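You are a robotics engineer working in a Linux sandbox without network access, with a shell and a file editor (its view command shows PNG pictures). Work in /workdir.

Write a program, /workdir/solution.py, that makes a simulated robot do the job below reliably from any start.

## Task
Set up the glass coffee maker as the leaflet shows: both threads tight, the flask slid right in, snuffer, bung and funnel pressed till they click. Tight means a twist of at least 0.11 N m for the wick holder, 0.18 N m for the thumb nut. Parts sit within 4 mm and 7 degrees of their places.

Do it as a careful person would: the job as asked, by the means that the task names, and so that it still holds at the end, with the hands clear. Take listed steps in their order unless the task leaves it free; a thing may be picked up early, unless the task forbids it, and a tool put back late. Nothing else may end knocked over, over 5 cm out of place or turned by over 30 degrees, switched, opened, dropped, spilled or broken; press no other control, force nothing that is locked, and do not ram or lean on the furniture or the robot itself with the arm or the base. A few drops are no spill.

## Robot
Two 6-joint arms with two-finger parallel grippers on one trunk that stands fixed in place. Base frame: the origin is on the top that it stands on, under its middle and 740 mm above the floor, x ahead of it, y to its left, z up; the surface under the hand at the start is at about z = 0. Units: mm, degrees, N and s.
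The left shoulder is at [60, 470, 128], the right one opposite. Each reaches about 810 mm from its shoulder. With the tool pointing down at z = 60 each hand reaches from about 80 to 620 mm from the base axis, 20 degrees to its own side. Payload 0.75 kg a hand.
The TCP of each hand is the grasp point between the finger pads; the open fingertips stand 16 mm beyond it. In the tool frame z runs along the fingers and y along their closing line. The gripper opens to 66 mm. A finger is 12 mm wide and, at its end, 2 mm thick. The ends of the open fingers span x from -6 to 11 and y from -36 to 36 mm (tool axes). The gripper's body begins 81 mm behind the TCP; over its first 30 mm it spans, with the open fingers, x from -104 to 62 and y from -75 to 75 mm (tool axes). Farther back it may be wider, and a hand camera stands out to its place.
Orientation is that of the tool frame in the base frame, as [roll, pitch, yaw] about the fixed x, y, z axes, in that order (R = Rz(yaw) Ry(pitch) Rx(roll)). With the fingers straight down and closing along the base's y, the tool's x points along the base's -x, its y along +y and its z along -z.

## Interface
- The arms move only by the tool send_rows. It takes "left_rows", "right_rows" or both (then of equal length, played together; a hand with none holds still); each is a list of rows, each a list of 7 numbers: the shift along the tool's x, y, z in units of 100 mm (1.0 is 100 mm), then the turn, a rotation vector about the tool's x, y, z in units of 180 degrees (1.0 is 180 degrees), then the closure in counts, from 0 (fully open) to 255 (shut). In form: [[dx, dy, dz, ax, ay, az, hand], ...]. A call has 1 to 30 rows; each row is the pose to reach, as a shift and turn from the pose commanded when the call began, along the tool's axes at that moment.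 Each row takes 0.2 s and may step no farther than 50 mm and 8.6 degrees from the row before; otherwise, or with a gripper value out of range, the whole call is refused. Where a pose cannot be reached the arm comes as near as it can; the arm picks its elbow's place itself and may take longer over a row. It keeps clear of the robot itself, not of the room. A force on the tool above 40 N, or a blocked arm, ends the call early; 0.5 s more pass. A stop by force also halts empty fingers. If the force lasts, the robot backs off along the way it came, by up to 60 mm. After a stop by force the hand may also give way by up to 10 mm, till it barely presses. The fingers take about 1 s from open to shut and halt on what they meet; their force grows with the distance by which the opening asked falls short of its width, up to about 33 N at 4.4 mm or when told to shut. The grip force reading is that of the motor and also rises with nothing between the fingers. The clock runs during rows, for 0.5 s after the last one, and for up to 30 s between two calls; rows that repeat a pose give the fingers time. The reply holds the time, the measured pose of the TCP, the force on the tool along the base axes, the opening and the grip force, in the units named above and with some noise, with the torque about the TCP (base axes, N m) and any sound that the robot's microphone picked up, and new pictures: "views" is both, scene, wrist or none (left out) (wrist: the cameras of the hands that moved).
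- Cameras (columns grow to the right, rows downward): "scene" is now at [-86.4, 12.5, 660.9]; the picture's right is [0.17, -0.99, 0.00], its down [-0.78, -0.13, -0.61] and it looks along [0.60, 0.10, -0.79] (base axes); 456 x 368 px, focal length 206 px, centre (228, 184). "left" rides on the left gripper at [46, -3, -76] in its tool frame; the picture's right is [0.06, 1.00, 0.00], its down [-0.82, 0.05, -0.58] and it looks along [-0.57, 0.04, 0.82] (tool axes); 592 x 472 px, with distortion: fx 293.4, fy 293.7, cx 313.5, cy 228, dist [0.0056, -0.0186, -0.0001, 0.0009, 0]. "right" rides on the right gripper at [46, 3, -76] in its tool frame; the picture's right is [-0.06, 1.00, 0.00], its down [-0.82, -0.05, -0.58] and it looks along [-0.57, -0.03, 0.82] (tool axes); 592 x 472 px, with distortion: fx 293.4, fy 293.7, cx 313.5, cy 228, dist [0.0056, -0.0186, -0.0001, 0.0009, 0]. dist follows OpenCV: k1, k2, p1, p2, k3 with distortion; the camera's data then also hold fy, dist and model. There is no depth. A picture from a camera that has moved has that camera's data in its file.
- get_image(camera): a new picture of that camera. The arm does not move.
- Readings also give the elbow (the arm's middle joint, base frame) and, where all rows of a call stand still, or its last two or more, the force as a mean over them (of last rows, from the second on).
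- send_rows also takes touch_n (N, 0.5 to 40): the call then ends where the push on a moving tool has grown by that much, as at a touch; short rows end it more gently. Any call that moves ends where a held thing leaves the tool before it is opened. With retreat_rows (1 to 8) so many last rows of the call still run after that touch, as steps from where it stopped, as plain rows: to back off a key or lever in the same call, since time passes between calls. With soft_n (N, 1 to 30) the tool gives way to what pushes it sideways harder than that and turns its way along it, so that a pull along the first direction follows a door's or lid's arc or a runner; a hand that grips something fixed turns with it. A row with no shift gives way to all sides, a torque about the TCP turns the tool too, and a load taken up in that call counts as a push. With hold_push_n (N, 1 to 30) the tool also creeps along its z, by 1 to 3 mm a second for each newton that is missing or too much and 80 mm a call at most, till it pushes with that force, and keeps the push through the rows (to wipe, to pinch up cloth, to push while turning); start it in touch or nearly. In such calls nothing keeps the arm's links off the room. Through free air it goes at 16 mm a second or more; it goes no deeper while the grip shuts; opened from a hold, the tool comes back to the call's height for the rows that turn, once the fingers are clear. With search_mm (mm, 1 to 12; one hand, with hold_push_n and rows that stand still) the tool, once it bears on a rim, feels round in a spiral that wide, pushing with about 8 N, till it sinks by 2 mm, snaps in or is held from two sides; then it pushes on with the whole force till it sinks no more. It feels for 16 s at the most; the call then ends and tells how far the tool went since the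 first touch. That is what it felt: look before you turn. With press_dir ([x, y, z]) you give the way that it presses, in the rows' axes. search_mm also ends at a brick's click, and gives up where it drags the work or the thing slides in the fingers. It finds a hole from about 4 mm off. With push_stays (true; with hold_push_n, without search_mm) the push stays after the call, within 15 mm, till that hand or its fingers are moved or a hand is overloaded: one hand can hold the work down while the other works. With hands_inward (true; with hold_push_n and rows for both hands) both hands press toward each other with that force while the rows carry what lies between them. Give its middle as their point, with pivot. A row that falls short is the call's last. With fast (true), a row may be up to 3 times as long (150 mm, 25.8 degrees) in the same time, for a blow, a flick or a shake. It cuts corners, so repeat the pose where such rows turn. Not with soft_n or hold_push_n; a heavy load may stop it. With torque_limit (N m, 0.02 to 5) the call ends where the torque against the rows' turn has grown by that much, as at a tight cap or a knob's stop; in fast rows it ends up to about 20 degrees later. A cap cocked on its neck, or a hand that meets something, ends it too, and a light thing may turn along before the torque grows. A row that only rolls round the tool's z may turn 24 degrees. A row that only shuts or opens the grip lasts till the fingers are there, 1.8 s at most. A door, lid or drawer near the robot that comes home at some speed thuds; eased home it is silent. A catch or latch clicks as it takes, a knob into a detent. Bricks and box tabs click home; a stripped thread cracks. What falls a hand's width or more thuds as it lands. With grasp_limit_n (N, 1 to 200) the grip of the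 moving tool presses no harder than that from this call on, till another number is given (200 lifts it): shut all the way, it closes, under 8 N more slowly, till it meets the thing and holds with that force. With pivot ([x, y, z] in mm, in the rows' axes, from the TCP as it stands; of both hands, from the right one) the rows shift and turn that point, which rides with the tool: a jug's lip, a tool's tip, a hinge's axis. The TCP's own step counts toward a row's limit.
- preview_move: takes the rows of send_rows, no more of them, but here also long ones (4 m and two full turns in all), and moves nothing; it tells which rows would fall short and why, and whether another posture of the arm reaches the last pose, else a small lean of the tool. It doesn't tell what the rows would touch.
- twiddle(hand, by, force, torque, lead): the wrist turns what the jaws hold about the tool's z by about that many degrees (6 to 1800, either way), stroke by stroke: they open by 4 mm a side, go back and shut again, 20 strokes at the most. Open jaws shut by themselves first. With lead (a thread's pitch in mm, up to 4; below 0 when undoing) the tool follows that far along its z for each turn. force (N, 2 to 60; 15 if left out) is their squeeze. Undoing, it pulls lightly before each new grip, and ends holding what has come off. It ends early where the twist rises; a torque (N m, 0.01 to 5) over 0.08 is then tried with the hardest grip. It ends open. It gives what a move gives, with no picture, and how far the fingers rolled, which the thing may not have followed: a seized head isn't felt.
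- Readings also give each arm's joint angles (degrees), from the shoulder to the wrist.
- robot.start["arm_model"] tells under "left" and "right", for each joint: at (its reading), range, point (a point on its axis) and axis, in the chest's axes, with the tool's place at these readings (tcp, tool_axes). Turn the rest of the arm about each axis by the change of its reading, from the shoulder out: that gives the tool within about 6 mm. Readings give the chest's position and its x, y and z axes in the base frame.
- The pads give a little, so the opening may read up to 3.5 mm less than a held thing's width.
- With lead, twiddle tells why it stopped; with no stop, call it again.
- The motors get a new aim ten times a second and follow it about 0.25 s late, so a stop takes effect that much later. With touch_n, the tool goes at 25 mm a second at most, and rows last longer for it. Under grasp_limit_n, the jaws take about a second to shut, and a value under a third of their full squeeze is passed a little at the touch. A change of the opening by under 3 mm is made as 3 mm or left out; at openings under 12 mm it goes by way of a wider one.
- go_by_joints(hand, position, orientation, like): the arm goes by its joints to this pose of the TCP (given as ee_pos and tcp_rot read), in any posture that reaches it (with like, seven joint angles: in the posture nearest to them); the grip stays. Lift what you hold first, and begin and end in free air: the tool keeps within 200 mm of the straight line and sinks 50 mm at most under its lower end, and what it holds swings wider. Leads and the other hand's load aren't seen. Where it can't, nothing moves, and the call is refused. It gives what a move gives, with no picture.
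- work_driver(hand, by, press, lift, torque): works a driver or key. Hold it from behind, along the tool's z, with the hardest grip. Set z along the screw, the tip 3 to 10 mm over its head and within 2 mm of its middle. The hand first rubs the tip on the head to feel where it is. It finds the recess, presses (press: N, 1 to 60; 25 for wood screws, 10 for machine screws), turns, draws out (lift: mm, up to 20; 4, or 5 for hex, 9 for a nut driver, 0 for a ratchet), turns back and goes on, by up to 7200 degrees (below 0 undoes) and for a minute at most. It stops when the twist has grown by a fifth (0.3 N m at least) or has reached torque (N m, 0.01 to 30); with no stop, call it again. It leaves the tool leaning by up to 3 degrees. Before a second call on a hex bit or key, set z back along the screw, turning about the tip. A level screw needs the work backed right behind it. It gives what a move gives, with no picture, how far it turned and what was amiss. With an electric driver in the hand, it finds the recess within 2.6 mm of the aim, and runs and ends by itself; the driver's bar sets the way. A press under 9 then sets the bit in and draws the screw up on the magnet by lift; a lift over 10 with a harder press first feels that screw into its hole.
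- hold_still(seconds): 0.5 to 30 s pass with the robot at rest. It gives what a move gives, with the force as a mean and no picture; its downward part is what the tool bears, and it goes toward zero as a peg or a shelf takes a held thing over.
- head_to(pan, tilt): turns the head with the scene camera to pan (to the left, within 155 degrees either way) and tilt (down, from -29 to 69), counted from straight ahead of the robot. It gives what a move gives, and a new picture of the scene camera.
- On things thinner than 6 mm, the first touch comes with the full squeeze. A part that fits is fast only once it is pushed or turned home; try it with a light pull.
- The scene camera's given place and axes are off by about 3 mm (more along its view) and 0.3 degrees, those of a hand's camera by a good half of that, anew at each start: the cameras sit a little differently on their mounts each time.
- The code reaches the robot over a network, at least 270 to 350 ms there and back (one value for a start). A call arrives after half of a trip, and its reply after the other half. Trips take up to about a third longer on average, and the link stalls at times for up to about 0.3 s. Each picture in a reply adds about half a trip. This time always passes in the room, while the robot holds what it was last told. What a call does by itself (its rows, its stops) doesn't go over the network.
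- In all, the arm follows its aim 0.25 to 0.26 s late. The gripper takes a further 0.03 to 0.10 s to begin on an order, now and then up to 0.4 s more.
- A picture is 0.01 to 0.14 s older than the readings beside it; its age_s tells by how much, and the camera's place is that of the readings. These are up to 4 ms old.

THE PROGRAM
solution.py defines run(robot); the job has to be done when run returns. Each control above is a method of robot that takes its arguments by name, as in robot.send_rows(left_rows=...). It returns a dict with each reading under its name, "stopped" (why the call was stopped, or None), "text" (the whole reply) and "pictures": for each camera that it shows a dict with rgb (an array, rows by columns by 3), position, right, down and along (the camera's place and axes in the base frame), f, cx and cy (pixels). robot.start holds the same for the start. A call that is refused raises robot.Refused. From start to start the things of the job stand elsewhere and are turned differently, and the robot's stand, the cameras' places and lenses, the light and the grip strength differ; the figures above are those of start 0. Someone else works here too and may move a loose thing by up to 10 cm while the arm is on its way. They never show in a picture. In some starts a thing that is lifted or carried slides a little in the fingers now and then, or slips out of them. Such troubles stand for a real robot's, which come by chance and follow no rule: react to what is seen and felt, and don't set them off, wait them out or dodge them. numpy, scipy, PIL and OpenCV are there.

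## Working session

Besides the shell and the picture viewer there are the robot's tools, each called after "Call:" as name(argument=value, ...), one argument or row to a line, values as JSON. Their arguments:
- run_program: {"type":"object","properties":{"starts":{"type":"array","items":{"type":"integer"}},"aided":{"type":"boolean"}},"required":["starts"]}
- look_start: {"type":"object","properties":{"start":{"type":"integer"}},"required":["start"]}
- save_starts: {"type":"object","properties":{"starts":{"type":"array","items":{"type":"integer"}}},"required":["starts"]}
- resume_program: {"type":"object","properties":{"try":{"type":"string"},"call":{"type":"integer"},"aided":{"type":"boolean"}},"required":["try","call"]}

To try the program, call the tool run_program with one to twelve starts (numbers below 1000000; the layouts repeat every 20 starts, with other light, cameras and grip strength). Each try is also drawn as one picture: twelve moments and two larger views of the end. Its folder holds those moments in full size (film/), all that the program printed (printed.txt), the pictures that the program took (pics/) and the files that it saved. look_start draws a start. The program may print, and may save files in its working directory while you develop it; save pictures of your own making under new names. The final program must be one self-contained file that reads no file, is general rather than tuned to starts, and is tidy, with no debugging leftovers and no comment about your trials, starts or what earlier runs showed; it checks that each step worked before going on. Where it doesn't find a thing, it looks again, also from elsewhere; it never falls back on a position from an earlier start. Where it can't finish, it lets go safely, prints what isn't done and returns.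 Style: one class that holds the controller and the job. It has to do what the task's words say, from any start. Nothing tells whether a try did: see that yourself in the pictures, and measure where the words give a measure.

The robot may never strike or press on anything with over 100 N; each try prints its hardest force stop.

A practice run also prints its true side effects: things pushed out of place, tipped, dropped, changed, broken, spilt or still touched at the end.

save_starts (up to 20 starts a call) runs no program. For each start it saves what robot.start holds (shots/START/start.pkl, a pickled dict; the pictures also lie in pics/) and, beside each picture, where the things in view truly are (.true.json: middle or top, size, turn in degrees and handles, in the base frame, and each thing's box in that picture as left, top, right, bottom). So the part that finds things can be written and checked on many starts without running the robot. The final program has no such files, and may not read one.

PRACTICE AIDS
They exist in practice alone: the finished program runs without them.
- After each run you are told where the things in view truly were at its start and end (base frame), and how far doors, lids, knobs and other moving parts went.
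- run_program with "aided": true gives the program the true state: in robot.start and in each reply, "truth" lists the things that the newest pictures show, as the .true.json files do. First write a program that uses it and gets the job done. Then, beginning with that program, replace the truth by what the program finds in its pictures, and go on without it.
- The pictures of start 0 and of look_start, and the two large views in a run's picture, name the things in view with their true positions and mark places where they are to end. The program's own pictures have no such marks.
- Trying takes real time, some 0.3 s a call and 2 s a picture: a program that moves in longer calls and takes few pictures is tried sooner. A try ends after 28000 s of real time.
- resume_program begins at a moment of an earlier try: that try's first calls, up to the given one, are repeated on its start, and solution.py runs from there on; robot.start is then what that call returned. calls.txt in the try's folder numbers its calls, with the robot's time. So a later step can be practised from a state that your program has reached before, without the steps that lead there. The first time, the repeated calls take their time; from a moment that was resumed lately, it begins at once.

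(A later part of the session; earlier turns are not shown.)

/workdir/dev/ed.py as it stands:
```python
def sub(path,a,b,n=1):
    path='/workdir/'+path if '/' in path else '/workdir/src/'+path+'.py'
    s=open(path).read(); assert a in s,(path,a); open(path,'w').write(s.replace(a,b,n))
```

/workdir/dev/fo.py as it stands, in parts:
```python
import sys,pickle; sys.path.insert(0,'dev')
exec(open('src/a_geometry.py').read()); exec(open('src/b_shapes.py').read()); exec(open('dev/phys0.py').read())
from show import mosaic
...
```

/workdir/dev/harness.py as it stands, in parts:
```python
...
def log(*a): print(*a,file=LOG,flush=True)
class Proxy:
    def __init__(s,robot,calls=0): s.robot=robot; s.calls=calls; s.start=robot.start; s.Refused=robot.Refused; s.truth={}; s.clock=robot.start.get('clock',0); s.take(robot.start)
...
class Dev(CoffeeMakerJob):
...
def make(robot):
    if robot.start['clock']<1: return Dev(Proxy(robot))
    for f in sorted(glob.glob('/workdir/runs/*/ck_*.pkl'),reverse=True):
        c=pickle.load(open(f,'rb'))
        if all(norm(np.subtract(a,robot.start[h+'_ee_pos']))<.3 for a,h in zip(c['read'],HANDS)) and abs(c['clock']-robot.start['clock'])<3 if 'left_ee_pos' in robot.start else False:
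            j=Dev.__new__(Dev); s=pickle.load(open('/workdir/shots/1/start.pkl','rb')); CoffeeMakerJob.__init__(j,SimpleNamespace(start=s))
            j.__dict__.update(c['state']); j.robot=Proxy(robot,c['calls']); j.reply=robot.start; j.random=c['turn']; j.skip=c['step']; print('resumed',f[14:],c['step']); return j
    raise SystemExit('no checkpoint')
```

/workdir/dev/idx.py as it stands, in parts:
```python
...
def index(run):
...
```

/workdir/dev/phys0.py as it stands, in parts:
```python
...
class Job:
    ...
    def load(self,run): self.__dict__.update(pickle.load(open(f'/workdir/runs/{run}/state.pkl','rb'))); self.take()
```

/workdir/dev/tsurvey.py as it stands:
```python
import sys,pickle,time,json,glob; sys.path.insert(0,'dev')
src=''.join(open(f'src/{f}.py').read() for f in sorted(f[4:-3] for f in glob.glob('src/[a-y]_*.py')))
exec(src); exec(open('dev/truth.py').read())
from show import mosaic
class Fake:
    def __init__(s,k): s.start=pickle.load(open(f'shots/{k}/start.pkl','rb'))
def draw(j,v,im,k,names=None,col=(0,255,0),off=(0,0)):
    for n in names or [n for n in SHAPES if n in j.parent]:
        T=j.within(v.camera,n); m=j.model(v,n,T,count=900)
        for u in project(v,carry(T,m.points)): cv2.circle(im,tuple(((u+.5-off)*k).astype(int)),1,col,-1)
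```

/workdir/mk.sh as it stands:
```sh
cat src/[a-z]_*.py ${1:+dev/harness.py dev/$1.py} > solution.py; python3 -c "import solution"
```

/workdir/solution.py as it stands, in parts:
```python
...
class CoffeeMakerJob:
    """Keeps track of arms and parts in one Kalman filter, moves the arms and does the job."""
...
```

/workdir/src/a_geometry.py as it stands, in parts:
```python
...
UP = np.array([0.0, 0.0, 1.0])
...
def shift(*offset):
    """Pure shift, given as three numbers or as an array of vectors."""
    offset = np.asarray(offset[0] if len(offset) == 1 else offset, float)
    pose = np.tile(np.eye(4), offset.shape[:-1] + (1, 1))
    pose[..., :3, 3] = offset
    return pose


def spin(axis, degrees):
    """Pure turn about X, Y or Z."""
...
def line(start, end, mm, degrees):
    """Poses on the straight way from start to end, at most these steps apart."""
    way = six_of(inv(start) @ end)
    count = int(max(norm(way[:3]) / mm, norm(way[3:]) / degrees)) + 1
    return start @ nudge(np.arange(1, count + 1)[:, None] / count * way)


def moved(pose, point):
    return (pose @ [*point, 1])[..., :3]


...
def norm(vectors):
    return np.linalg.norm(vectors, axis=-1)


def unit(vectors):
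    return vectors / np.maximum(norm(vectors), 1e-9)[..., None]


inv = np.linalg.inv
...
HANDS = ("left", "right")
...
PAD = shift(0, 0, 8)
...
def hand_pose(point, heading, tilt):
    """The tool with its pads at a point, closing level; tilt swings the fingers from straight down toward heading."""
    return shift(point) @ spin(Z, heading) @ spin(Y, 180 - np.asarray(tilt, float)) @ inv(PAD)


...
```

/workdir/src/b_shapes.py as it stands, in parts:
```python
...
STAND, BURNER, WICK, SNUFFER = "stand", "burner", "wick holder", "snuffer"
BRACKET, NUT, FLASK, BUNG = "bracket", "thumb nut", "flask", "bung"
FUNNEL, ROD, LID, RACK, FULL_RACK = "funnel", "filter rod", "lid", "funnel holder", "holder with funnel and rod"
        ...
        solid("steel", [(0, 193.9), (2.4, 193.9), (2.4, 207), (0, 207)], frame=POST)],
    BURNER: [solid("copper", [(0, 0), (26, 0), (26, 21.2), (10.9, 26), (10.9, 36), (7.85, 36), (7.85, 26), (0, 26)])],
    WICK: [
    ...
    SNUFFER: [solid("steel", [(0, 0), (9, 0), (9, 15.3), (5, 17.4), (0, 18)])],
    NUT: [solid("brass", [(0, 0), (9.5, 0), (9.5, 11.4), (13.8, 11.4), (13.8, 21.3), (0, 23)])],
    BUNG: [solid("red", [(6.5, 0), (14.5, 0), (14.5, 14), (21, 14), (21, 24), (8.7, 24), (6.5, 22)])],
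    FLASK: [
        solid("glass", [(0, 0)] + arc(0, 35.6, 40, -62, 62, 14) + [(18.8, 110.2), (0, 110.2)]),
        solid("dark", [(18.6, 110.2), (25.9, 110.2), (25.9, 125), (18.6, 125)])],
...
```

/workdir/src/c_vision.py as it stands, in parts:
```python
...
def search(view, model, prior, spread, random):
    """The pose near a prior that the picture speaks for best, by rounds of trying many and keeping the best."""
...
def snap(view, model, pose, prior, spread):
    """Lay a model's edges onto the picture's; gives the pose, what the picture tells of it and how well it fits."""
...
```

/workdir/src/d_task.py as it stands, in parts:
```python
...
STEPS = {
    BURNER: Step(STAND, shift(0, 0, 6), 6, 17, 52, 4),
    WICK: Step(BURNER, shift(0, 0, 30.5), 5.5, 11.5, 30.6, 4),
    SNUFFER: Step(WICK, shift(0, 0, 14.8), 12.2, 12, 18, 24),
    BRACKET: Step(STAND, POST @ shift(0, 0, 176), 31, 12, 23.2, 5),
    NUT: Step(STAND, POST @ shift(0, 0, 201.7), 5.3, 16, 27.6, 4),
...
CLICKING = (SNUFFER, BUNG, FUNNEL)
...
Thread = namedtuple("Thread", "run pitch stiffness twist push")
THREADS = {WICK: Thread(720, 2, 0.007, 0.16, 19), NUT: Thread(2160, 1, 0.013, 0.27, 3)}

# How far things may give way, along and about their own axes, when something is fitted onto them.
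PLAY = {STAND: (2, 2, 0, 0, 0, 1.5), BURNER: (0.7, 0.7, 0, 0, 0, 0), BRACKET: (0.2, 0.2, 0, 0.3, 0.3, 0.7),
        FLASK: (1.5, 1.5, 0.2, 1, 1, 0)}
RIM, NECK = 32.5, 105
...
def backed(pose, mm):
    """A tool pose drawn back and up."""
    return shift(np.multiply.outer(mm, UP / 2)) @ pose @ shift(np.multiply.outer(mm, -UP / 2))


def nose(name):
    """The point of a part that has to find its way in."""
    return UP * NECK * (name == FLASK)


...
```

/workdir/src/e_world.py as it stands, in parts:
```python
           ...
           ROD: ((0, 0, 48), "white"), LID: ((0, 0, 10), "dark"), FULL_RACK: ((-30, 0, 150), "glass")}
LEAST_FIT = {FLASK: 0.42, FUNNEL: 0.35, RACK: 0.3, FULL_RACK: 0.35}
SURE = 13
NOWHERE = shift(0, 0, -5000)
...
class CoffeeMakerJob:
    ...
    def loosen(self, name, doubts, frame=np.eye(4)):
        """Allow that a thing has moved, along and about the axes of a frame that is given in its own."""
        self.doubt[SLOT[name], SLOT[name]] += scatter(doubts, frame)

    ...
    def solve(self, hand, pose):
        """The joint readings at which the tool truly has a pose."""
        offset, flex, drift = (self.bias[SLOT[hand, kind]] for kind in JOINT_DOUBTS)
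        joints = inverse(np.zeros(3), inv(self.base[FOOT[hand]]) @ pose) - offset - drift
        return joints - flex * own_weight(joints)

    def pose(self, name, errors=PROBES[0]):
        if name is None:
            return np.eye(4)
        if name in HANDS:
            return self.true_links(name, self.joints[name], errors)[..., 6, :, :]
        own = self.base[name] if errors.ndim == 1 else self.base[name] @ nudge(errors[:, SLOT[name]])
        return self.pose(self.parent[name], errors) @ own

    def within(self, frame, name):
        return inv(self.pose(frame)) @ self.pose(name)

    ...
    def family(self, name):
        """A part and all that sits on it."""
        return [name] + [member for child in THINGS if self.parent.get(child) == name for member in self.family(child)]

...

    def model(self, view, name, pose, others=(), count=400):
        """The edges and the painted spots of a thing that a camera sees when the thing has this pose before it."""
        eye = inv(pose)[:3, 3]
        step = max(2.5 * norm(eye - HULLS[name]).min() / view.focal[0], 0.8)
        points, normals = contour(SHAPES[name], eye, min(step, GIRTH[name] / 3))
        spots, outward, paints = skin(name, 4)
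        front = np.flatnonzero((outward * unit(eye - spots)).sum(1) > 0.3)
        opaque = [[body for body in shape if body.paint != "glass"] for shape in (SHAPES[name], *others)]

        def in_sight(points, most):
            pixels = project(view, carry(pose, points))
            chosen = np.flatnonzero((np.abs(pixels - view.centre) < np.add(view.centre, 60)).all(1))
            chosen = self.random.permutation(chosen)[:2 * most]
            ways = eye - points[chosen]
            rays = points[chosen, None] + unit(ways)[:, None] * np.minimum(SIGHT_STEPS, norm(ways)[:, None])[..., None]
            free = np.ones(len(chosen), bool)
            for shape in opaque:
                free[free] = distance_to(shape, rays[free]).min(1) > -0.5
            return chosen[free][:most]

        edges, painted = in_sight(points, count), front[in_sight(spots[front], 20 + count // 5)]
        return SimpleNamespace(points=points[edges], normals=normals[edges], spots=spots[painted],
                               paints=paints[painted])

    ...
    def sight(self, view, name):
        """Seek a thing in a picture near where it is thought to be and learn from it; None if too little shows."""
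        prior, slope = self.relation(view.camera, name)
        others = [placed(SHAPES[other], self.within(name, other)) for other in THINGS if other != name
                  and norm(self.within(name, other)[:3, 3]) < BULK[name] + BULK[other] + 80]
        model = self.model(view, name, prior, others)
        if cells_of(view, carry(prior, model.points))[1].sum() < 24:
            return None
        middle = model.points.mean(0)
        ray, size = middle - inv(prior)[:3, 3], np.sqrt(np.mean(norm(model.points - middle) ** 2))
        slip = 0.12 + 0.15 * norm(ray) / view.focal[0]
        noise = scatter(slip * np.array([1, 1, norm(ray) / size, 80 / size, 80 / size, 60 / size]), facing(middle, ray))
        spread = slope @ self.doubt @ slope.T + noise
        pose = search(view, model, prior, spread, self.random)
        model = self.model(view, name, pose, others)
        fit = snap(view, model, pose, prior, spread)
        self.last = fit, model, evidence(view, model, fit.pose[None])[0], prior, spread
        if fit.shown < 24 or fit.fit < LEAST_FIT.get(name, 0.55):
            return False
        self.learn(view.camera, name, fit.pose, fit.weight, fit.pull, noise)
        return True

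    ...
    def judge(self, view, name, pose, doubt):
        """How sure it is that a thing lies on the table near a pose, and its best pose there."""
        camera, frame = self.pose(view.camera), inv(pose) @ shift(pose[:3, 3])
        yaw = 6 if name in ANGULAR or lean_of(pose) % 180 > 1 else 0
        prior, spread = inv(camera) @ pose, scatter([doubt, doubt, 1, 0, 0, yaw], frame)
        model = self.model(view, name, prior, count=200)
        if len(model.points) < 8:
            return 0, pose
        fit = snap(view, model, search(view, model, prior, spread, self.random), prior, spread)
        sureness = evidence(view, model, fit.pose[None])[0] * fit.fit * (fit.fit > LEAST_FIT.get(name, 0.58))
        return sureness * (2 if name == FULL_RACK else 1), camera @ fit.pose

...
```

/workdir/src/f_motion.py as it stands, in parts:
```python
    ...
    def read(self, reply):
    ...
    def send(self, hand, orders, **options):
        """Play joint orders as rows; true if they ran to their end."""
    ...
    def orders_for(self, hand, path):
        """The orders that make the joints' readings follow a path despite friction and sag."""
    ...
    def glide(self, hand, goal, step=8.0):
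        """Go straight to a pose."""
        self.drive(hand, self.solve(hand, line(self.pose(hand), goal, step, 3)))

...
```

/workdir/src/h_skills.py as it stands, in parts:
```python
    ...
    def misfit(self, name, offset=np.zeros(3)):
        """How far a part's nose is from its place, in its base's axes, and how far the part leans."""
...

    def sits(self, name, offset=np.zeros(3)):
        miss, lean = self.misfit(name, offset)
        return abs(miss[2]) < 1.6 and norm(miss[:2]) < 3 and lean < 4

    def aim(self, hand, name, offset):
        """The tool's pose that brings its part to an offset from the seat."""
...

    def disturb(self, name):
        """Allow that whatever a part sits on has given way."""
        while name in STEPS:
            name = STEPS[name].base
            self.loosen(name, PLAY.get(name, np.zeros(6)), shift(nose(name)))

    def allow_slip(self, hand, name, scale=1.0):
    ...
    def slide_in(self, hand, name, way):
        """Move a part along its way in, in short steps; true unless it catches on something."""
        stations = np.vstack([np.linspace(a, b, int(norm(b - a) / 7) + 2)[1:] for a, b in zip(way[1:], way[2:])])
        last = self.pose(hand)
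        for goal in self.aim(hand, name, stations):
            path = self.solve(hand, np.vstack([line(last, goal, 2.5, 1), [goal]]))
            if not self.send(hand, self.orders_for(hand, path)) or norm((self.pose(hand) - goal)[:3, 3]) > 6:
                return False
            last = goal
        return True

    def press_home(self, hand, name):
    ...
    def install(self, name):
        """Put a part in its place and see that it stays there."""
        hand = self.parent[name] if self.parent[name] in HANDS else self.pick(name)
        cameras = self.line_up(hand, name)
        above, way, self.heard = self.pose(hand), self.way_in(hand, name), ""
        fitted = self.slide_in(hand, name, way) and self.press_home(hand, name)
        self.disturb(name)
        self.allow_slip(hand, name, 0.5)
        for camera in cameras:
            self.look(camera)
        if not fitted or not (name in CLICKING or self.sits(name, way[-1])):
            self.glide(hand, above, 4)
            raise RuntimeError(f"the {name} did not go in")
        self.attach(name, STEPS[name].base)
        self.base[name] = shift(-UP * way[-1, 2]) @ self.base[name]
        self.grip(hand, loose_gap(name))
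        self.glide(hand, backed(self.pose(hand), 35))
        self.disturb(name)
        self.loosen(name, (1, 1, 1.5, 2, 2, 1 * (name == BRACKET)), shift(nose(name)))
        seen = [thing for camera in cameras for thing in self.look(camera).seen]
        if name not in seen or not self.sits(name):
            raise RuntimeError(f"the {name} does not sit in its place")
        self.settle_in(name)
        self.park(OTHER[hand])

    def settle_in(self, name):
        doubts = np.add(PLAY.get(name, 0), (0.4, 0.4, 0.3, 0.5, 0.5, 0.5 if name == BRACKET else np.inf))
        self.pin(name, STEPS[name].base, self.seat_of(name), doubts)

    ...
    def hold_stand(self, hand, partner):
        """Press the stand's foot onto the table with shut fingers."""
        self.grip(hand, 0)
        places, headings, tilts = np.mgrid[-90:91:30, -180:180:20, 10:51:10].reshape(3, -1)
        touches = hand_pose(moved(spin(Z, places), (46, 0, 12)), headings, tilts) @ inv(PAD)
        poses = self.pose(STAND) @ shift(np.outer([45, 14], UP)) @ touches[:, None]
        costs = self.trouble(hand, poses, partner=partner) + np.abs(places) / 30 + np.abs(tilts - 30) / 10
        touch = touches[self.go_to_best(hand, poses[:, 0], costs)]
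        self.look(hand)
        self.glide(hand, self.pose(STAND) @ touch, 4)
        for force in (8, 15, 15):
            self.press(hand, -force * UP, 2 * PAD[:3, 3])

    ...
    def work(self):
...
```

```bash
cd /workdir; cat dev/off.py dev/truth.py; cat > dev/t16.py <<'E'
import sys,pickle; sys.path.insert(0,'.'); sys.path.insert(0,'dev')
import numpy as np
def looks(run):
    f=open(f'runs/{run}/looks.pkl','rb')
    while True:
        try: yield pickle.load(f)
        except EOFError: return
for run in sys.argv[1:]:
    T={}; last=None; out=[];out2=[]
    for l in looks(run):
        for t in l['truth'] or []: T[t['name']]=t
        tu=tuple(round(v) for v in l['state']['turned'].values())
        names={t['name'] for t in l['truth'] or []}
        w=[n for n in names if 'wick' in n]; b=[n for n in names if 'burner' in n or 'lamp' in n]; nu=[n for n in names if 'nut' in n]; st=[n for n in names if 'stand' in n]
        if w and b and l['state']['parent']['wick holder']=='burner' and l['state']['parent']['snuffer'] is None: 
            e=(tu[0],T[w[0]]['yaw'],T[b[0]]['yaw'])
            if e not in out: out.append(e)
        if nu and st and l['state']['parent']['thumb nut']=='stand':
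            e=(tu[1],T[nu[0]]['yaw'],T[st[0]]['yaw'])
            if e not in out2: out2.append(e)
    print(run,out); print('   ',out2[:1],out2[-6:])
print(T[w[0]] if w else list(T.values())[0])
E
python3 dev/t16.py 039_start1 039_start9 039_start17 039_start3 039_start5 039_start6
```

```text
exec(open('dev/tsurvey.py').read())
import copy
def looks(run):
    f=open(f'runs/{run}/looks.pkl','rb'); out=[]
    while True:
        try: out.append(pickle.load(f))
        except (EOFError,pickle.UnpicklingError): return out
def restore(l,j=None):
    if j is None: j=CoffeeMakerJob(Fake(1)); j.__dict__.update(copy.deepcopy(l['state']))
    else:
        for h in HANDS: j.forget_drift(h,l['state']['joints'][h]-j.joints[h])
        for k in ('joints','gap'): setattr(j,k,copy.deepcopy(l['state'][k]))
    p={**l['picture'],'rgb':cv2.imdecode(l['picture']['rgb'],1)}
    return j,j.view(l['camera'],p),np.ascontiguousarray(p['rgb'][...,::-1])
TN={'coffee maker stand':STAND,'spirit burner':BURNER,'wick holder':WICK,'snuffer cap':SNUFFER,'flask bracket':BRACKET,'thumb nut':NUT,'coffee flask':FLASK,'rubber bung':BUNG,'glass funnel':FUNNEL,'filter rod':ROD,'funnel lid':LID,'funnel holder':RACK,'leaflet':'leaflet'}
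def truth_pose(t):
    n=TN[t['name']]; T=shift(*t['centre'][:2],t['foot_top_z'][0])@spin(Z,t['yaw'])
    return T@shift({STAND:15,BRACKET:-45.4}.get(n,0),0,0)
def layout(s):
    import glob,json
    out={}
    for k in (s%20,s%20+20,s%20+40,s):
        for f in glob.glob(f'/workdir/shots/{k}/pics/*.true.json'):
            for t in json.load(open(f))['things']:
                if t['name'] in TN: out[TN[t['name']]]=truth_pose(t)
    if RACK not in out and ROD in out: out[RACK]=shift(out[FUNNEL][:3,3]*[1,1,0])@spin(Z,np.degrees(np.arctan2(*(out[ROD]-out[FUNNEL])[1::-1,3])))@shift(30,0,0)
    if RACK in out: out[FULL_RACK]=out[RACK]
    return out
np.set_printoptions(precision=2,suppress=True,linewidth=200)
DEBUG=False
039_start1 [(0, -151.0, 29.0), (125, 86.0, 28.0), (250, -39.0, 27.0), (375, -162.0, 26.0), (500, 73.0, 25.0), (625, -49.0, 24.0), (737, -161.0, 17.0)]
    [(0, -57.0, 93.0)] [(1100, -77.0, 91.0), (1320, 62.0, 91.0), (1540, -158.0, 91.0), (1760, -18.0, 91.0), (1980, 123.0, 90.0), (2185, -82.0, 89.0)]
039_start9 [(0, -84.0, -11.0), (125, 150.0, -11.0), (250, 30.0, -13.0), (375, -98.0, -14.0), (600, -175.0, -13.0), (725, 57.0, -15.0), (850, -62.0, -17.0), (892, -107.0, -33.0)]
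    [(0, 26.0, 82.0)] [(0, 26.0, 82.0)]
039_start17 [(0, -43.0, -68.0), (140, 173.0, -70.0), (280, 36.0, -70.0), (420, -100.0, -71.0), (560, 124.0, -70.0), (700, -9.0, -71.0), (748, -51.0, -77.0)]
    [(0, 148.0, -128.0)] [(1100, 129.0, -128.0), (1320, -92.0, -128.0), (1540, 49.0, -127.0), (1760, -170.0, -127.0), (1980, -30.0, -127.0), (2180, 131.0, -127.0)]
039_start3 [(0, 91.0, 61.0), (140, -48.0, 59.0), (280, 169.0, 58.0), (420, 31.0, 58.0), (560, -104.0, 57.0), (700, 120.0, 56.0), (753, 75.0, 45.0)]
    [(0, 58.0, 115.0)] [(1125, 12.0, 115.0), (1350, 147.0, 115.0), (1575, -79.0, 115.0), (1800, 56.0, 113.0), (2025, -169.0, 113.0), (2186, 32.0, 110.0)]
039_start5 [(0, -127.0, -127.0), (140, 94.0, -128.0), (280, -47.0, -131.0), (420, 177.0, -132.0), (560, 41.0, -133.0), (700, -94.0, -136.0), (776, -164.0, -164.0)]
    [(0, 166.0, 76.0)] [(1125, 153.0, 74.0), (1350, -72.0, 74.0), (1575, 64.0, 74.0), (1800, -161.0, 74.0), (2025, -26.0, 73.0), (2200, 160.0, 72.0)]
039_start6 [(0, 134.0, 42.0), (125, 8.0, 41.0), (250, -116.0, 40.0), (375, 120.0, 39.0), (500, -5.0, 38.0), (625, -129.0, 37.0), (750, 107.0, 11.0), (783, 80.0, -11.0)]
    [(0, 173.0, 127.0)] [(1125, 130.0, 125.0), (1350, -95.0, 124.0), (1575, 40.0, 125.0), (1800, 175.0, 125.0), (2025, -50.0, 125.0), (2181, 154.0, 125.0)]
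{'name': 'wick holder', 'centre': [149.0, -59.0, 46.0], 'size': [31.0, 31.0, 27.0], 'yaw': 78.0, 'tilt': 0, 'foot_top_z': [32.0, 59.0]}
```

```bash
cd /workdir; cat runs/039_start*/log.txt | grep -E "^      .{13}(ok|NO) n" | python3 -c "
import sys,re,collections,numpy as np
D=collections.defaultdict(list)
for l in sys.stdin:
    n=l[6:19].strip(); m=re.search(r'(ok|NO) n(\d+) fit([\d.]+) ev(-?\d+) chi(\d+) d(\d+)',l); e=re.search(r'err\[(.*?)\]',l)
    err=np.linalg.norm([float(x) for x in e.group(1).split()]) if e else -1
    D[n].append((m.group(1)=='ok',int(m.group(2)),float(m.group(3)),int(m.group(4)),int(m.group(5)),int(m.group(6)),err))
for n,v in D.items():
    v=np.array(v); good=v[(v[:,6]<14)&(v[:,1]>=24)]; bad=v[(v[:,6]>=14)&(v[:,1]>=24)]
    print(f'{n:14s}',len(good),'fit',np.percentile(good[:,2],[1,5,25,50]).round(2),'ev',np.percentile(good[:,3],[1,5,25,50]).round(),'chi',np.percentile(good[:,4],[50,95,99]).round(),'| absent',[(b[2],int(b[3])) for b in bad.tolist()][:9])
"; cat dev/v.py
```

```text
lid            74 fit [0.26 0.39 0.57 0.73] ev [ 3.  8. 19. 36.] chi [0. 4. 6.] | absent []
stand          744 fit [0.38 0.5  0.62 0.67] ev [ 3.  6. 16. 25.] chi [ 2.  9. 21.] | absent []
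bung           312 fit [0.24 0.34 0.44 0.76] ev [-18.  -1.  16.  25.] chi [ 1.  5. 11.] | absent [(0.55, 22), (0.38, -7), (0.37, 10), (0.33, -6)]
flask          287 fit [0.36 0.42 0.55 0.59] ev [ 3.  6. 12. 20.] chi [ 1.  6. 15.] | absent []
bracket        567 fit [0.38 0.57 0.63 0.67] ev [ 2.  7. 15. 25.] chi [ 2. 15. 26.] | absent []
burner         537 fit [0.39 0.5  0.6  0.67] ev [-5.  5. 21. 31.] chi [ 2.  9. 16.] | absent []
wick holder    455 fit [0.35 0.45 0.62 0.72] ev [-9.  3. 15. 24.] chi [ 1.  4. 13.] | absent []
funnel holder  234 fit [0.34 0.39 0.46 0.52] ev [ 0.  2.  6. 12.] chi [ 3. 13. 18.] | absent []
funnel         115 fit [0.35 0.39 0.45 0.49] ev [-3.  0.  2.  5.] chi [ 2.  8. 11.] | absent []
filter rod     83 fit [0.52 0.54 0.62 0.65] ev [11. 14. 18. 20.] chi [1. 5. 9.] | absent []
snuffer        247 fit [0.33 0.45 0.68 0.75] ev [ 0.  8. 18. 28.] chi [1. 4. 6.] | absent [(0.11, -10), (0.12, -9), (0.15, -15), (0.09, -18), (0.11, -16), (0.16, -22), (0.12, -22), (0.05, -17), (0.03, -17)]
thumb nut      301 fit [0.37 0.45 0.56 0.62] ev [ 5.  7. 16. 26.] chi [ 2. 10. 15.] | absent [(0.06, -17), (0.11, -16), (0.04, -19)]
"""v.py NAME RUN:look ... : crop round NAME, plain and with the fitted model (green ok / red not)"""
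exec(open('dev/off.py').read())
def nth(run,n,C={}):
    if run not in C: C[run]=looks(run)
    return C[run][n]
def crop(j,v,im,name,size=380,flip=True):
    T=j.within(v.camera,name); px=project(v,carry(T,HULLS[name])); px=np.clip(px,0,[591,471]); c=(px.min(0)+px.max(0))/2; w=int(min(max(np.ptp(px,axis=0).max()*1.25,70),470))
    o=np.clip(c-w/2,0,[im.shape[1]-w,im.shape[0]-w]).astype(int); k=size/w
    a=cv2.resize(im[o[1]:o[1]+w,o[0]:o[0]+w],(size,size),interpolation=cv2.INTER_CUBIC); b=a.copy(); j.last=None; ok=j.sight(v,name); txt=str(ok)
    if j.last:
        f,m=j.last[:2]; P=carry(f.pose,m.points); u=project(v,P); sh=cells_of(v,P)[1]; N=m.normals@f.pose[:3,:3].T; off,con=find_edges(v,u,unit(N[:,:2]),2)
        q=con**2/(con**2+.035**2)/(1+(off/.7)**2); txt+=f' {f.fit:.2f}'
        for p,s,g in zip(u,sh,q): cv2.circle(b,tuple(((p+.5-o)*k).astype(int)),1,(0,int(255*min(1,g*1.5)),int(255*min(1,2-2*g))) if s else (255,0,0),-1)
    if flip and v.camera!=LENS['scene']: a,b=(np.ascontiguousarray(x[::-1,::-1]) for x in (a,b))
    cv2.putText(b,txt,(4,16),0,.5,(255,255,255),1); return [a,b]
if __name__=='__main__':
    ims=[]; name=None
    for s in sys.argv[1:]:
        if ':' not in s: name=eval(s); continue
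        run,ns=s.split(':')
        for n in ns.split(','):
            j,v,im=restore(nth(run.replace('_','_start'),int(n))); ims+=crop(j,v,im,name) if name else [np.ascontiguousarray(im[::-1,::-1] if v.camera!=LENS['scene'] else im)]
    mosaic(ims,4 if name else 3)
```

```bash
cd /workdir; cat > /tmp/p.py <<'E'
import sys; sys.path.insert(0,'dev')
from ed import sub
# squash + guards + thresholds
sub('e_world','''    def model(self, view, name, pose, others=(), count=400):
        """The edges and the painted spots of a thing that a camera sees when the thing has this pose before it."""
        eye = inv(pose)[:3, 3]
''','''    def squash(self, name):
        """The linear map by which the fingers flatten the rubber bung, in its own axes."""
        hand = self.parent.get(name)
        if name != BUNG or hand not in HANDS:
            return np.eye(3)
        across = self.within(name, hand)[:3, 1]
        return np.eye(3) - np.outer(across, across) * max(1 - (self.gap[hand] + 1) / STEPS[name].width, 0)

    def model(self, view, name, pose, others=(), count=400):
        """The edges and the painted spots of a thing that a camera sees when the thing has this pose before it."""
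        squash = self.squash(name)
        eye = inv(squash) @ inv(pose)[:3, 3]
''')
sub('e_world','''        return SimpleNamespace(points=points[edges], normals=normals[edges], spots=spots[painted],
                               paints=paints[painted])''','''        return SimpleNamespace(points=points[edges] @ squash, normals=unit(normals[edges] @ inv(squash)),
                               spots=spots[painted] @ squash, paints=paints[painted])''')
sub('e_world','''        model = self.model(view, name, pose, others)
        fit = snap(view, model, pose, prior, spread)
''','''        model = self.model(view, name, pose, others)
        if len(model.points) < 24:
            return None
        fit = snap(view, model, pose, prior, spread)
''')
sub('e_world','''        if fit.shown < 24 or fit.fit < LEAST_FIT.get(name, 0.55):
            return False
''','''        if fit.shown < 24 or fit.fit < 0.8 * LEAST_FIT.get(name, PLAIN_FIT):
            return False if fit.fit < 0.35 else None
''')
sub('e_world','LEAST_FIT.get(name, 0.58)','LEAST_FIT.get(name, PLAIN_FIT)')
sub('e_world','''LEAST_FIT = {FLASK: 0.42, FUNNEL: 0.35, RACK: 0.3, FULL_RACK: 0.35}
SURE = 13''','''LEAST_FIT = {FLASK: 0.45, FUNNEL: 0.4, RACK: 0.37, FULL_RACK: 0.35}
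PLAIN_FIT, SURE = 0.57, 13''')
sub('e_world','None if too little shows."""','None if that is unclear."""')
# shapes
sub('b_shapes','[(0, 0), (26, 0), (26, 21.2), (10.9, 26), (10.9, 36)','[(0, 0), (26, 0), (26, 21.5), (21, 26), (10.9, 26), (10.9, 36)')
sub('b_shapes','[(0, 0), (9.5, 0), (9.5, 11.4), (13.8, 11.4), (13.8, 21.3), (0, 23)]','[(0, 0), (9, 0), (9, 12.5), (13.8, 12.5), (13.8, 21.5), (12, 23), (0, 23)]')
sub('b_shapes','[(18.8, 110.2), (0, 110.2)]','[(18.3, 110.2), (0, 110.2)]')
# task
sub('d_task','NUT: Thread(2160, 1, 0.013, 0.27, 3)','NUT: Thread(2160, 1, 0.013, 0.29, 3)')
sub('d_task','''BURNER: (0.7, 0.7, 0, 0, 0, 0), BRACKET: (0.2, 0.2, 0, 0.3, 0.3, 0.7),
        FLASK''','''BURNER: (0.7, 0.7, 0, 0, 0, 0), BRACKET: (0.2, 0.2, 0, 0.3, 0.5, 0.7),
        FLASK''')
# skills
sub('h_skills','return abs(miss[2]) < 1.6 and','return abs(miss[2]) < min(STEPS[name].entry / 2, 3) and')
sub('h_skills','''    def disturb(self, name):
        """Allow that whatever a part sits on has given way."""
        while name in STEPS:
            name = STEPS[name].base
            self.loosen(name, PLAY.get(name, np.zeros(6)), shift(nose(name)))
''','''    def disturb(self):
        """Allow that the stand and what sits loosely on it have given way."""
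        for name in set(self.family(STAND)).intersection(PLAY):
            self.loosen(name, PLAY[name], shift(nose(name)))
''')
import re
s=open('src/h_skills.py').read().replace('self.disturb(name)','self.disturb()'); open('src/h_skills.py','w').write(s)
sub('h_skills','''        """Move a part along its way in, in short steps; true unless it catches on something."""
        stations = np.vstack([np.linspace(a, b, int(norm(b - a) / 7) + 2)[1:] for a, b in zip(way[1:], way[2:])])
        last = self.pose(hand)
        for goal in self.aim(hand, name, stations):
            path = self.solve(hand, np.vstack([line(last, goal, 2.5, 1), [goal]]))
            if not self.send(hand, self.orders_for(hand, path)) or norm((self.pose(hand) - goal)[:3, 3]) > 6:
                return False
            last = goal
        return True
''','''        """Move a lined-up part along its way in, in short steps, as far as it goes freely; true if it has entered."""
        stations = np.vstack([np.linspace(a, b, int(norm(b - a) / 7) + 2)[1:] for a, b in zip(way[1:], way[2:])])
        onward, last = unit(way[2] - way[1]), self.pose(hand)
        stations -= way[1] + onward * (onward @ self.misfit(name, way[1])[0])
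        for goal in shift(stations @ self.pose(STEPS[name].base)[:3, :3].T) @ last:
            path = self.solve(hand, np.vstack([line(last, goal, 2.5, 1), [goal]]))
            if not self.send(hand, self.orders_for(hand, path)) or norm((self.pose(hand) - goal)[:3, 3]) > 7:
                break
            last = goal
        return norm(self.misfit(name, way[-1])[0]) < np.clip(STEPS[name].entry - 3, 4, 12)
''')
sub('h_skills','''        if not fitted or not (name in CLICKING or self.sits(name, way[-1])):''','''        fall = UP * max(way[-1, 2], 0)
        if not fitted or not (name in CLICKING or self.sits(name, fall)):''')
sub('h_skills','shift(-UP * way[-1, 2]) @ self.base[name]','shift(-fall) @ self.base[name]')
sub('h_skills','''        self.loosen(name, (1, 1, 1.5, 2, 2, 1 * (name == BRACKET)), shift(nose(name)))''','''        self.loosen(name, (1, 1, 1.5, 2, 2, name == BRACKET), shift(nose(name)))''')
sub('h_skills','''np.add(PLAY.get(name, 0), (0.4, 0.4, 0.3, 0.5, 0.5, 0.5 if name == BRACKET else np.inf))''','''np.add(PLAY.get(name, 0), (0.4, 0.4, 0.3, 0.5, 1.5, 1) if name == BRACKET else (0.4, 0.4, 0.3, 0.5, 0.5, np.inf))''')
sub('h_skills','''        touches = hand_pose(moved(spin(Z, places), (46, 0, 12)), headings, tilts) @ inv(PAD)
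        poses = self.pose(STAND) @ shift(np.outer([45, 14], UP)) @ touches[:, None]''','''        tips = moved(spin(Z, places), (45, 0, 14)) + np.outer(6 * np.sin(np.radians(tilts)), UP)
        touches = hand_pose(tips, headings, tilts) @ inv(PAD)
        poses = self.pose(STAND) @ shift(np.outer([40, 8], UP)) @ touches[:, None]''')
sub('h_skills','for force in (8, 15, 15):','for force in (5, 10, 12):')
sub('h_skills','''        self.glide(hand, backed(self.pose(hand), 35))
        self.loosen(name, (0.5, 0.5, 2, 1, 1, 0))
''','''        self.glide(hand, backed(self.pose(hand), 35))
        self.loosen(name, (0.5, 0.5, 2, 1, 1, 0))
        if name == NUT:  # it has drawn the bracket level
            self.loosen(BRACKET, (0, 0, 0.3, 1, 2, 1.5))
''')
E
python3 /tmp/p.py; sh mk.sh m1; rm -f log.txt looks.pkl; grep -H "=== install bung" runs/039_start*/log.txt | awk -F: '!s[$1]++'; cat runs/039_start1/calls.txt | sed -n '499,503p' | cut -c1-150
```

```text
runs/039_start1/log.txt:=== install bung call 501 t1157 wall 858 cpu 132
runs/039_start17/log.txt:=== install bung call 593 t1315 wall 1094 cpu 139
runs/039_start3/log.txt:=== install bung call 602 t1406 wall 1099 cpu 161
runs/039_start5/log.txt:=== install bung call 603 t1406 wall 1081 cpu 163
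runs/039_start6/log.txt:=== install bung call 631 t1394 wall 1086 cpu 165
499 1148.5 s get_image
500 1150.4 s get_image
501 1157.0 s send_rows
502 1159.2 s send_rows
503 1164.3 s send_rows
```

Call:
resume_program(
  try="039_start1",
  call=501,
  aided=true,
)

```text
start 1: the program crashed; ended at 1157 s after 0 calls; force stops 0; side effects: none; picture: runs/040_start1/film.png
truly, at the start (base frame, mm): coffee maker stand middle [221.0, -12.0, 104.0], turned 94.0 degrees; spirit burner middle [297.0, -221.0, 18.0], turned 106.0 degrees; flask bracket middle [101.0, -177.0, 10.0], turned 104.0 degrees; coffee flask middle [233.0, 204.0, 63.0], turned 69.0 degrees; filter rod middle [100.0, 288.0, 75.0], turned 57.0 degrees; funnel lid middle [243.0, 323.0, 17.0], turned 119.0 degrees; wick holder middle [354.0, 8.0, 14.0], turned 67.0 degrees; snuffer cap middle [257.0, -321.0, 9.0], turned 61.0 degrees; thumb nut middle [168.0, -379.0, 12.0], turned 70.0 degrees; rubber bung middle [351.0, 95.0, 12.0], turned 110.0 degrees; glass funnel middle [56.0, 221.0, 127.0], turned 57.0 degrees; funnel holder middle [70.0, 248.0, 65.0], turned 57.0 degrees
truly, at the end (base frame, mm): coffee maker stand middle [224.0, -15.0, 104.0], turned 89.0 degrees; spirit burner middle [224.0, 1.0, 24.0], turned 13.0 degrees; flask bracket middle [225.0, -26.0, 186.0], turned 88.0 degrees; coffee flask middle [226.0, -1.0, 139.0], turned 128.0 degrees; filter rod middle [100.0, 288.0, 75.0], turned 57.0 degrees; funnel lid middle [243.0, 323.0, 17.0], turned 119.0 degrees; wick holder middle [224.0, 1.0, 46.0], turned -166.0 degrees; snuffer cap middle [224.0, 1.0, 56.0], turned 135.0 degrees; thumb nut middle [224.0, -72.0, 207.0], turned -82.0 degrees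; rubber bung middle [351.0, 95.0, 12.0], turned 110.0 degrees; glass funnel middle [56.0, 221.0, 127.0], turned 57.0 degrees; funnel holder middle [70.0, 248.0, 65.0], turned 57.0 degrees; leaflet middle [-205.0, 25.0, 133.0], turned 96.0 degrees
no checkpoint
```

```bash
cd /workdir; ls runs/040_start1 runs/039_start1 | head -40; python3 -c "
import pickle,glob
for f in glob.glob('runs/039_start1/ck_50*.pkl'):
    c=pickle.load(open(f,'rb')); print(f,c['clock'],c['read'],c['step'])
s=pickle.load(open('shots/1/start.pkl','rb')); print(s.keys())
"; grep -E "^501 " runs/039_start1/log.txt; cat runs/040_start1/printed.txt; cat > dev/m1.py <<'E'

def run(robot):
    j=make(robot)
    try: j.work()
    except SystemExit: pass
    except RuntimeError as e: print(e)
    except Exception: print(traceback.format_exc(limit=-2))
    print(f'end t{j.robot.clock:.0f} wall {time.time()-T0:.0f} cpu {time.process_time():.0f}')
E
```

```text
runs/039_start1:
calls.txt
ck_13.pkl
ck_166.pkl
ck_197.pkl
ck_238.pkl
ck_277.pkl
ck_309.pkl
ck_45.pkl
ck_455.pkl
ck_501.pkl
ck_513.pkl
ck_516.pkl
ck_519.pkl
ck_522.pkl
ck_525.pkl
ck_528.pkl
ck_531.pkl
ck_78.pkl
film
film.png
idx.pkl
log.txt
looks.pkl
pics
printed.txt
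solution.py

runs/040_start1:
calls.txt
film
film.png
log.txt
looks.pkl
printed.txt
solution.py
runs/039_start1/ck_501.pkl 1157.0 [[222.6, -0.1, 242.1], [385.2, -406.3, 414.8]] ('install', 'bung')
dict_keys(['stopped', 'text', 'clock', 'left_ee_pos', 'left_tcp_rot', 'left_force', 'left_torque', 'left_finger_gap', 'left_finger_force', 'left_joint angles', 'left_elbow', 'right_ee_pos', 'right_tcp_rot', 'right_force', 'right_torque', 'right_finger_gap', 'right_finger_force', 'right_joint angles', 'right_elbow', 'chest position', 'chest axes', 'head pan, tilt', 'pictures', 'arm_model'])
501 t1157 go_to_best/go_to_best/follow/drive r n22 p[ 385.2 -406.3  414.8] F[3.9 1.4 4.3] T[-0.03  0.04 -0.03] g65.6
no checkpoint
```

```bash
cd /workdir; python3 - <<'E'
s=open('dev/harness.py').read()
a=s.index("    for f in sorted(glob.glob('/workdir/runs/*/ck_*.pkl')"); b=s.index("    raise SystemExit('no checkpoint')")
s=s[:a]+'''    print({k:v for k,v in robot.start.items() if k in('clock','left_ee_pos','right_ee_pos')},len(glob.glob('/workdir/runs/*/ck_*.pkl')))
    c=pickle.loads(CK); j=Dev.__new__(Dev); CoffeeMakerJob.__init__(j,SimpleNamespace(start=c['start']))
    j.__dict__.update(c['state']); j.robot=Proxy(robot,c['calls']); j.reply=robot.start; j.random=c['turn']; j.skip=c['step']; print('resumed',c['step'],c['read']); return j
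'''
open('dev/harness.py','w').write(s)
E
cat > rs <<'E'
#!/bin/sh
# rs RUN CALL : build solution.py with that checkpoint inside
sh mk.sh m1; python3 - $1 $2 <<'P'
import sys,pickle,base64,zlib
c=pickle.load(open(f'runs/{sys.argv[1]}/ck_{sys.argv[2]}.pkl','rb')); s=pickle.load(open('shots/1/start.pkl','rb'))
for p in s['pictures'].values(): p['rgb']=None
c['start']=s
open('solution.py','a').write(f"\nimport zlib,base64\nCK=zlib.decompress(base64.b64decode({base64.b64encode(zlib.compress(pickle.dumps(c)))!r}))\n")
P
rm -f log.txt looks.pkl
E
chmod +x rs; ./rs 039_start1 501; ls -la solution.py
```

```text
-rw-r--r-- 1 agent agent 258082 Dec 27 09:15 solution.py
```

Call:
resume_program(
  try="039_start1",
  call=501,
  aided=true,
)

```text
start 1: the program ran to its end; ended at 2040 s after 437 calls; force stops 0; side effects: none; picture: runs/041_start1/film.png
truly, at the start (base frame, mm): coffee maker stand middle [221.0, -12.0, 104.0], turned 94.0 degrees; spirit burner middle [297.0, -221.0, 18.0], turned 106.0 degrees; flask bracket middle [101.0, -177.0, 10.0], turned 104.0 degrees; coffee flask middle [233.0, 204.0, 63.0], turned 69.0 degrees; filter rod middle [100.0, 288.0, 75.0], turned 57.0 degrees; funnel lid middle [243.0, 323.0, 17.0], turned 119.0 degrees; wick holder middle [354.0, 8.0, 14.0], turned 67.0 degrees; snuffer cap middle [257.0, -321.0, 9.0], turned 61.0 degrees; thumb nut middle [168.0, -379.0, 12.0], turned 70.0 degrees; rubber bung middle [351.0, 95.0, 12.0], turned 110.0 degrees; glass funnel middle [56.0, 221.0, 127.0], turned 57.0 degrees; funnel holder middle [70.0, 248.0, 65.0], turned 57.0 degrees
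truly, at the end (base frame, mm): coffee maker stand middle [224.0, -15.0, 104.0], turned 89.0 degrees; spirit burner middle [224.0, 1.0, 24.0], turned 13.0 degrees; flask bracket middle [225.0, -26.0, 186.0], turned 88.0 degrees; coffee flask middle [226.0, 6.0, 139.0], turned 134.0 degrees; filter rod middle [226.0, 7.0, 251.0], turned 138.0 degrees; funnel lid middle [224.0, 6.0, 329.0], turned 180.0 degrees; wick holder middle [224.0, 1.0, 46.0], turned -166.0 degrees; thumb nut middle [223.0, -72.0, 207.0], turned -82.0 degrees; rubber bung middle [226.0, 6.0, 201.0], turned 115.0 degrees; glass funnel middle [225.0, 6.0, 211.0], turned 155.0 degrees
{'clock': 1157.0, 'left_ee_pos': [222.5, 0.2, 242.2], 'right_ee_pos': [385.3, -406.5, 414.5]} 110
resumed ('install', 'bung') [[222.6, -0.1, 242.1], [385.2, -406.3, 414.8]]
bung@501 [592] funnel: the funnel does not come into line
funn@534 [724] filter rod: the filter rod does not come into line
[791] filter rod: the filter rod did not go in
[841] filter rod: the filter rod did not go in
filt@666 lid@897 end t2040 wall 738 cpu 111
```

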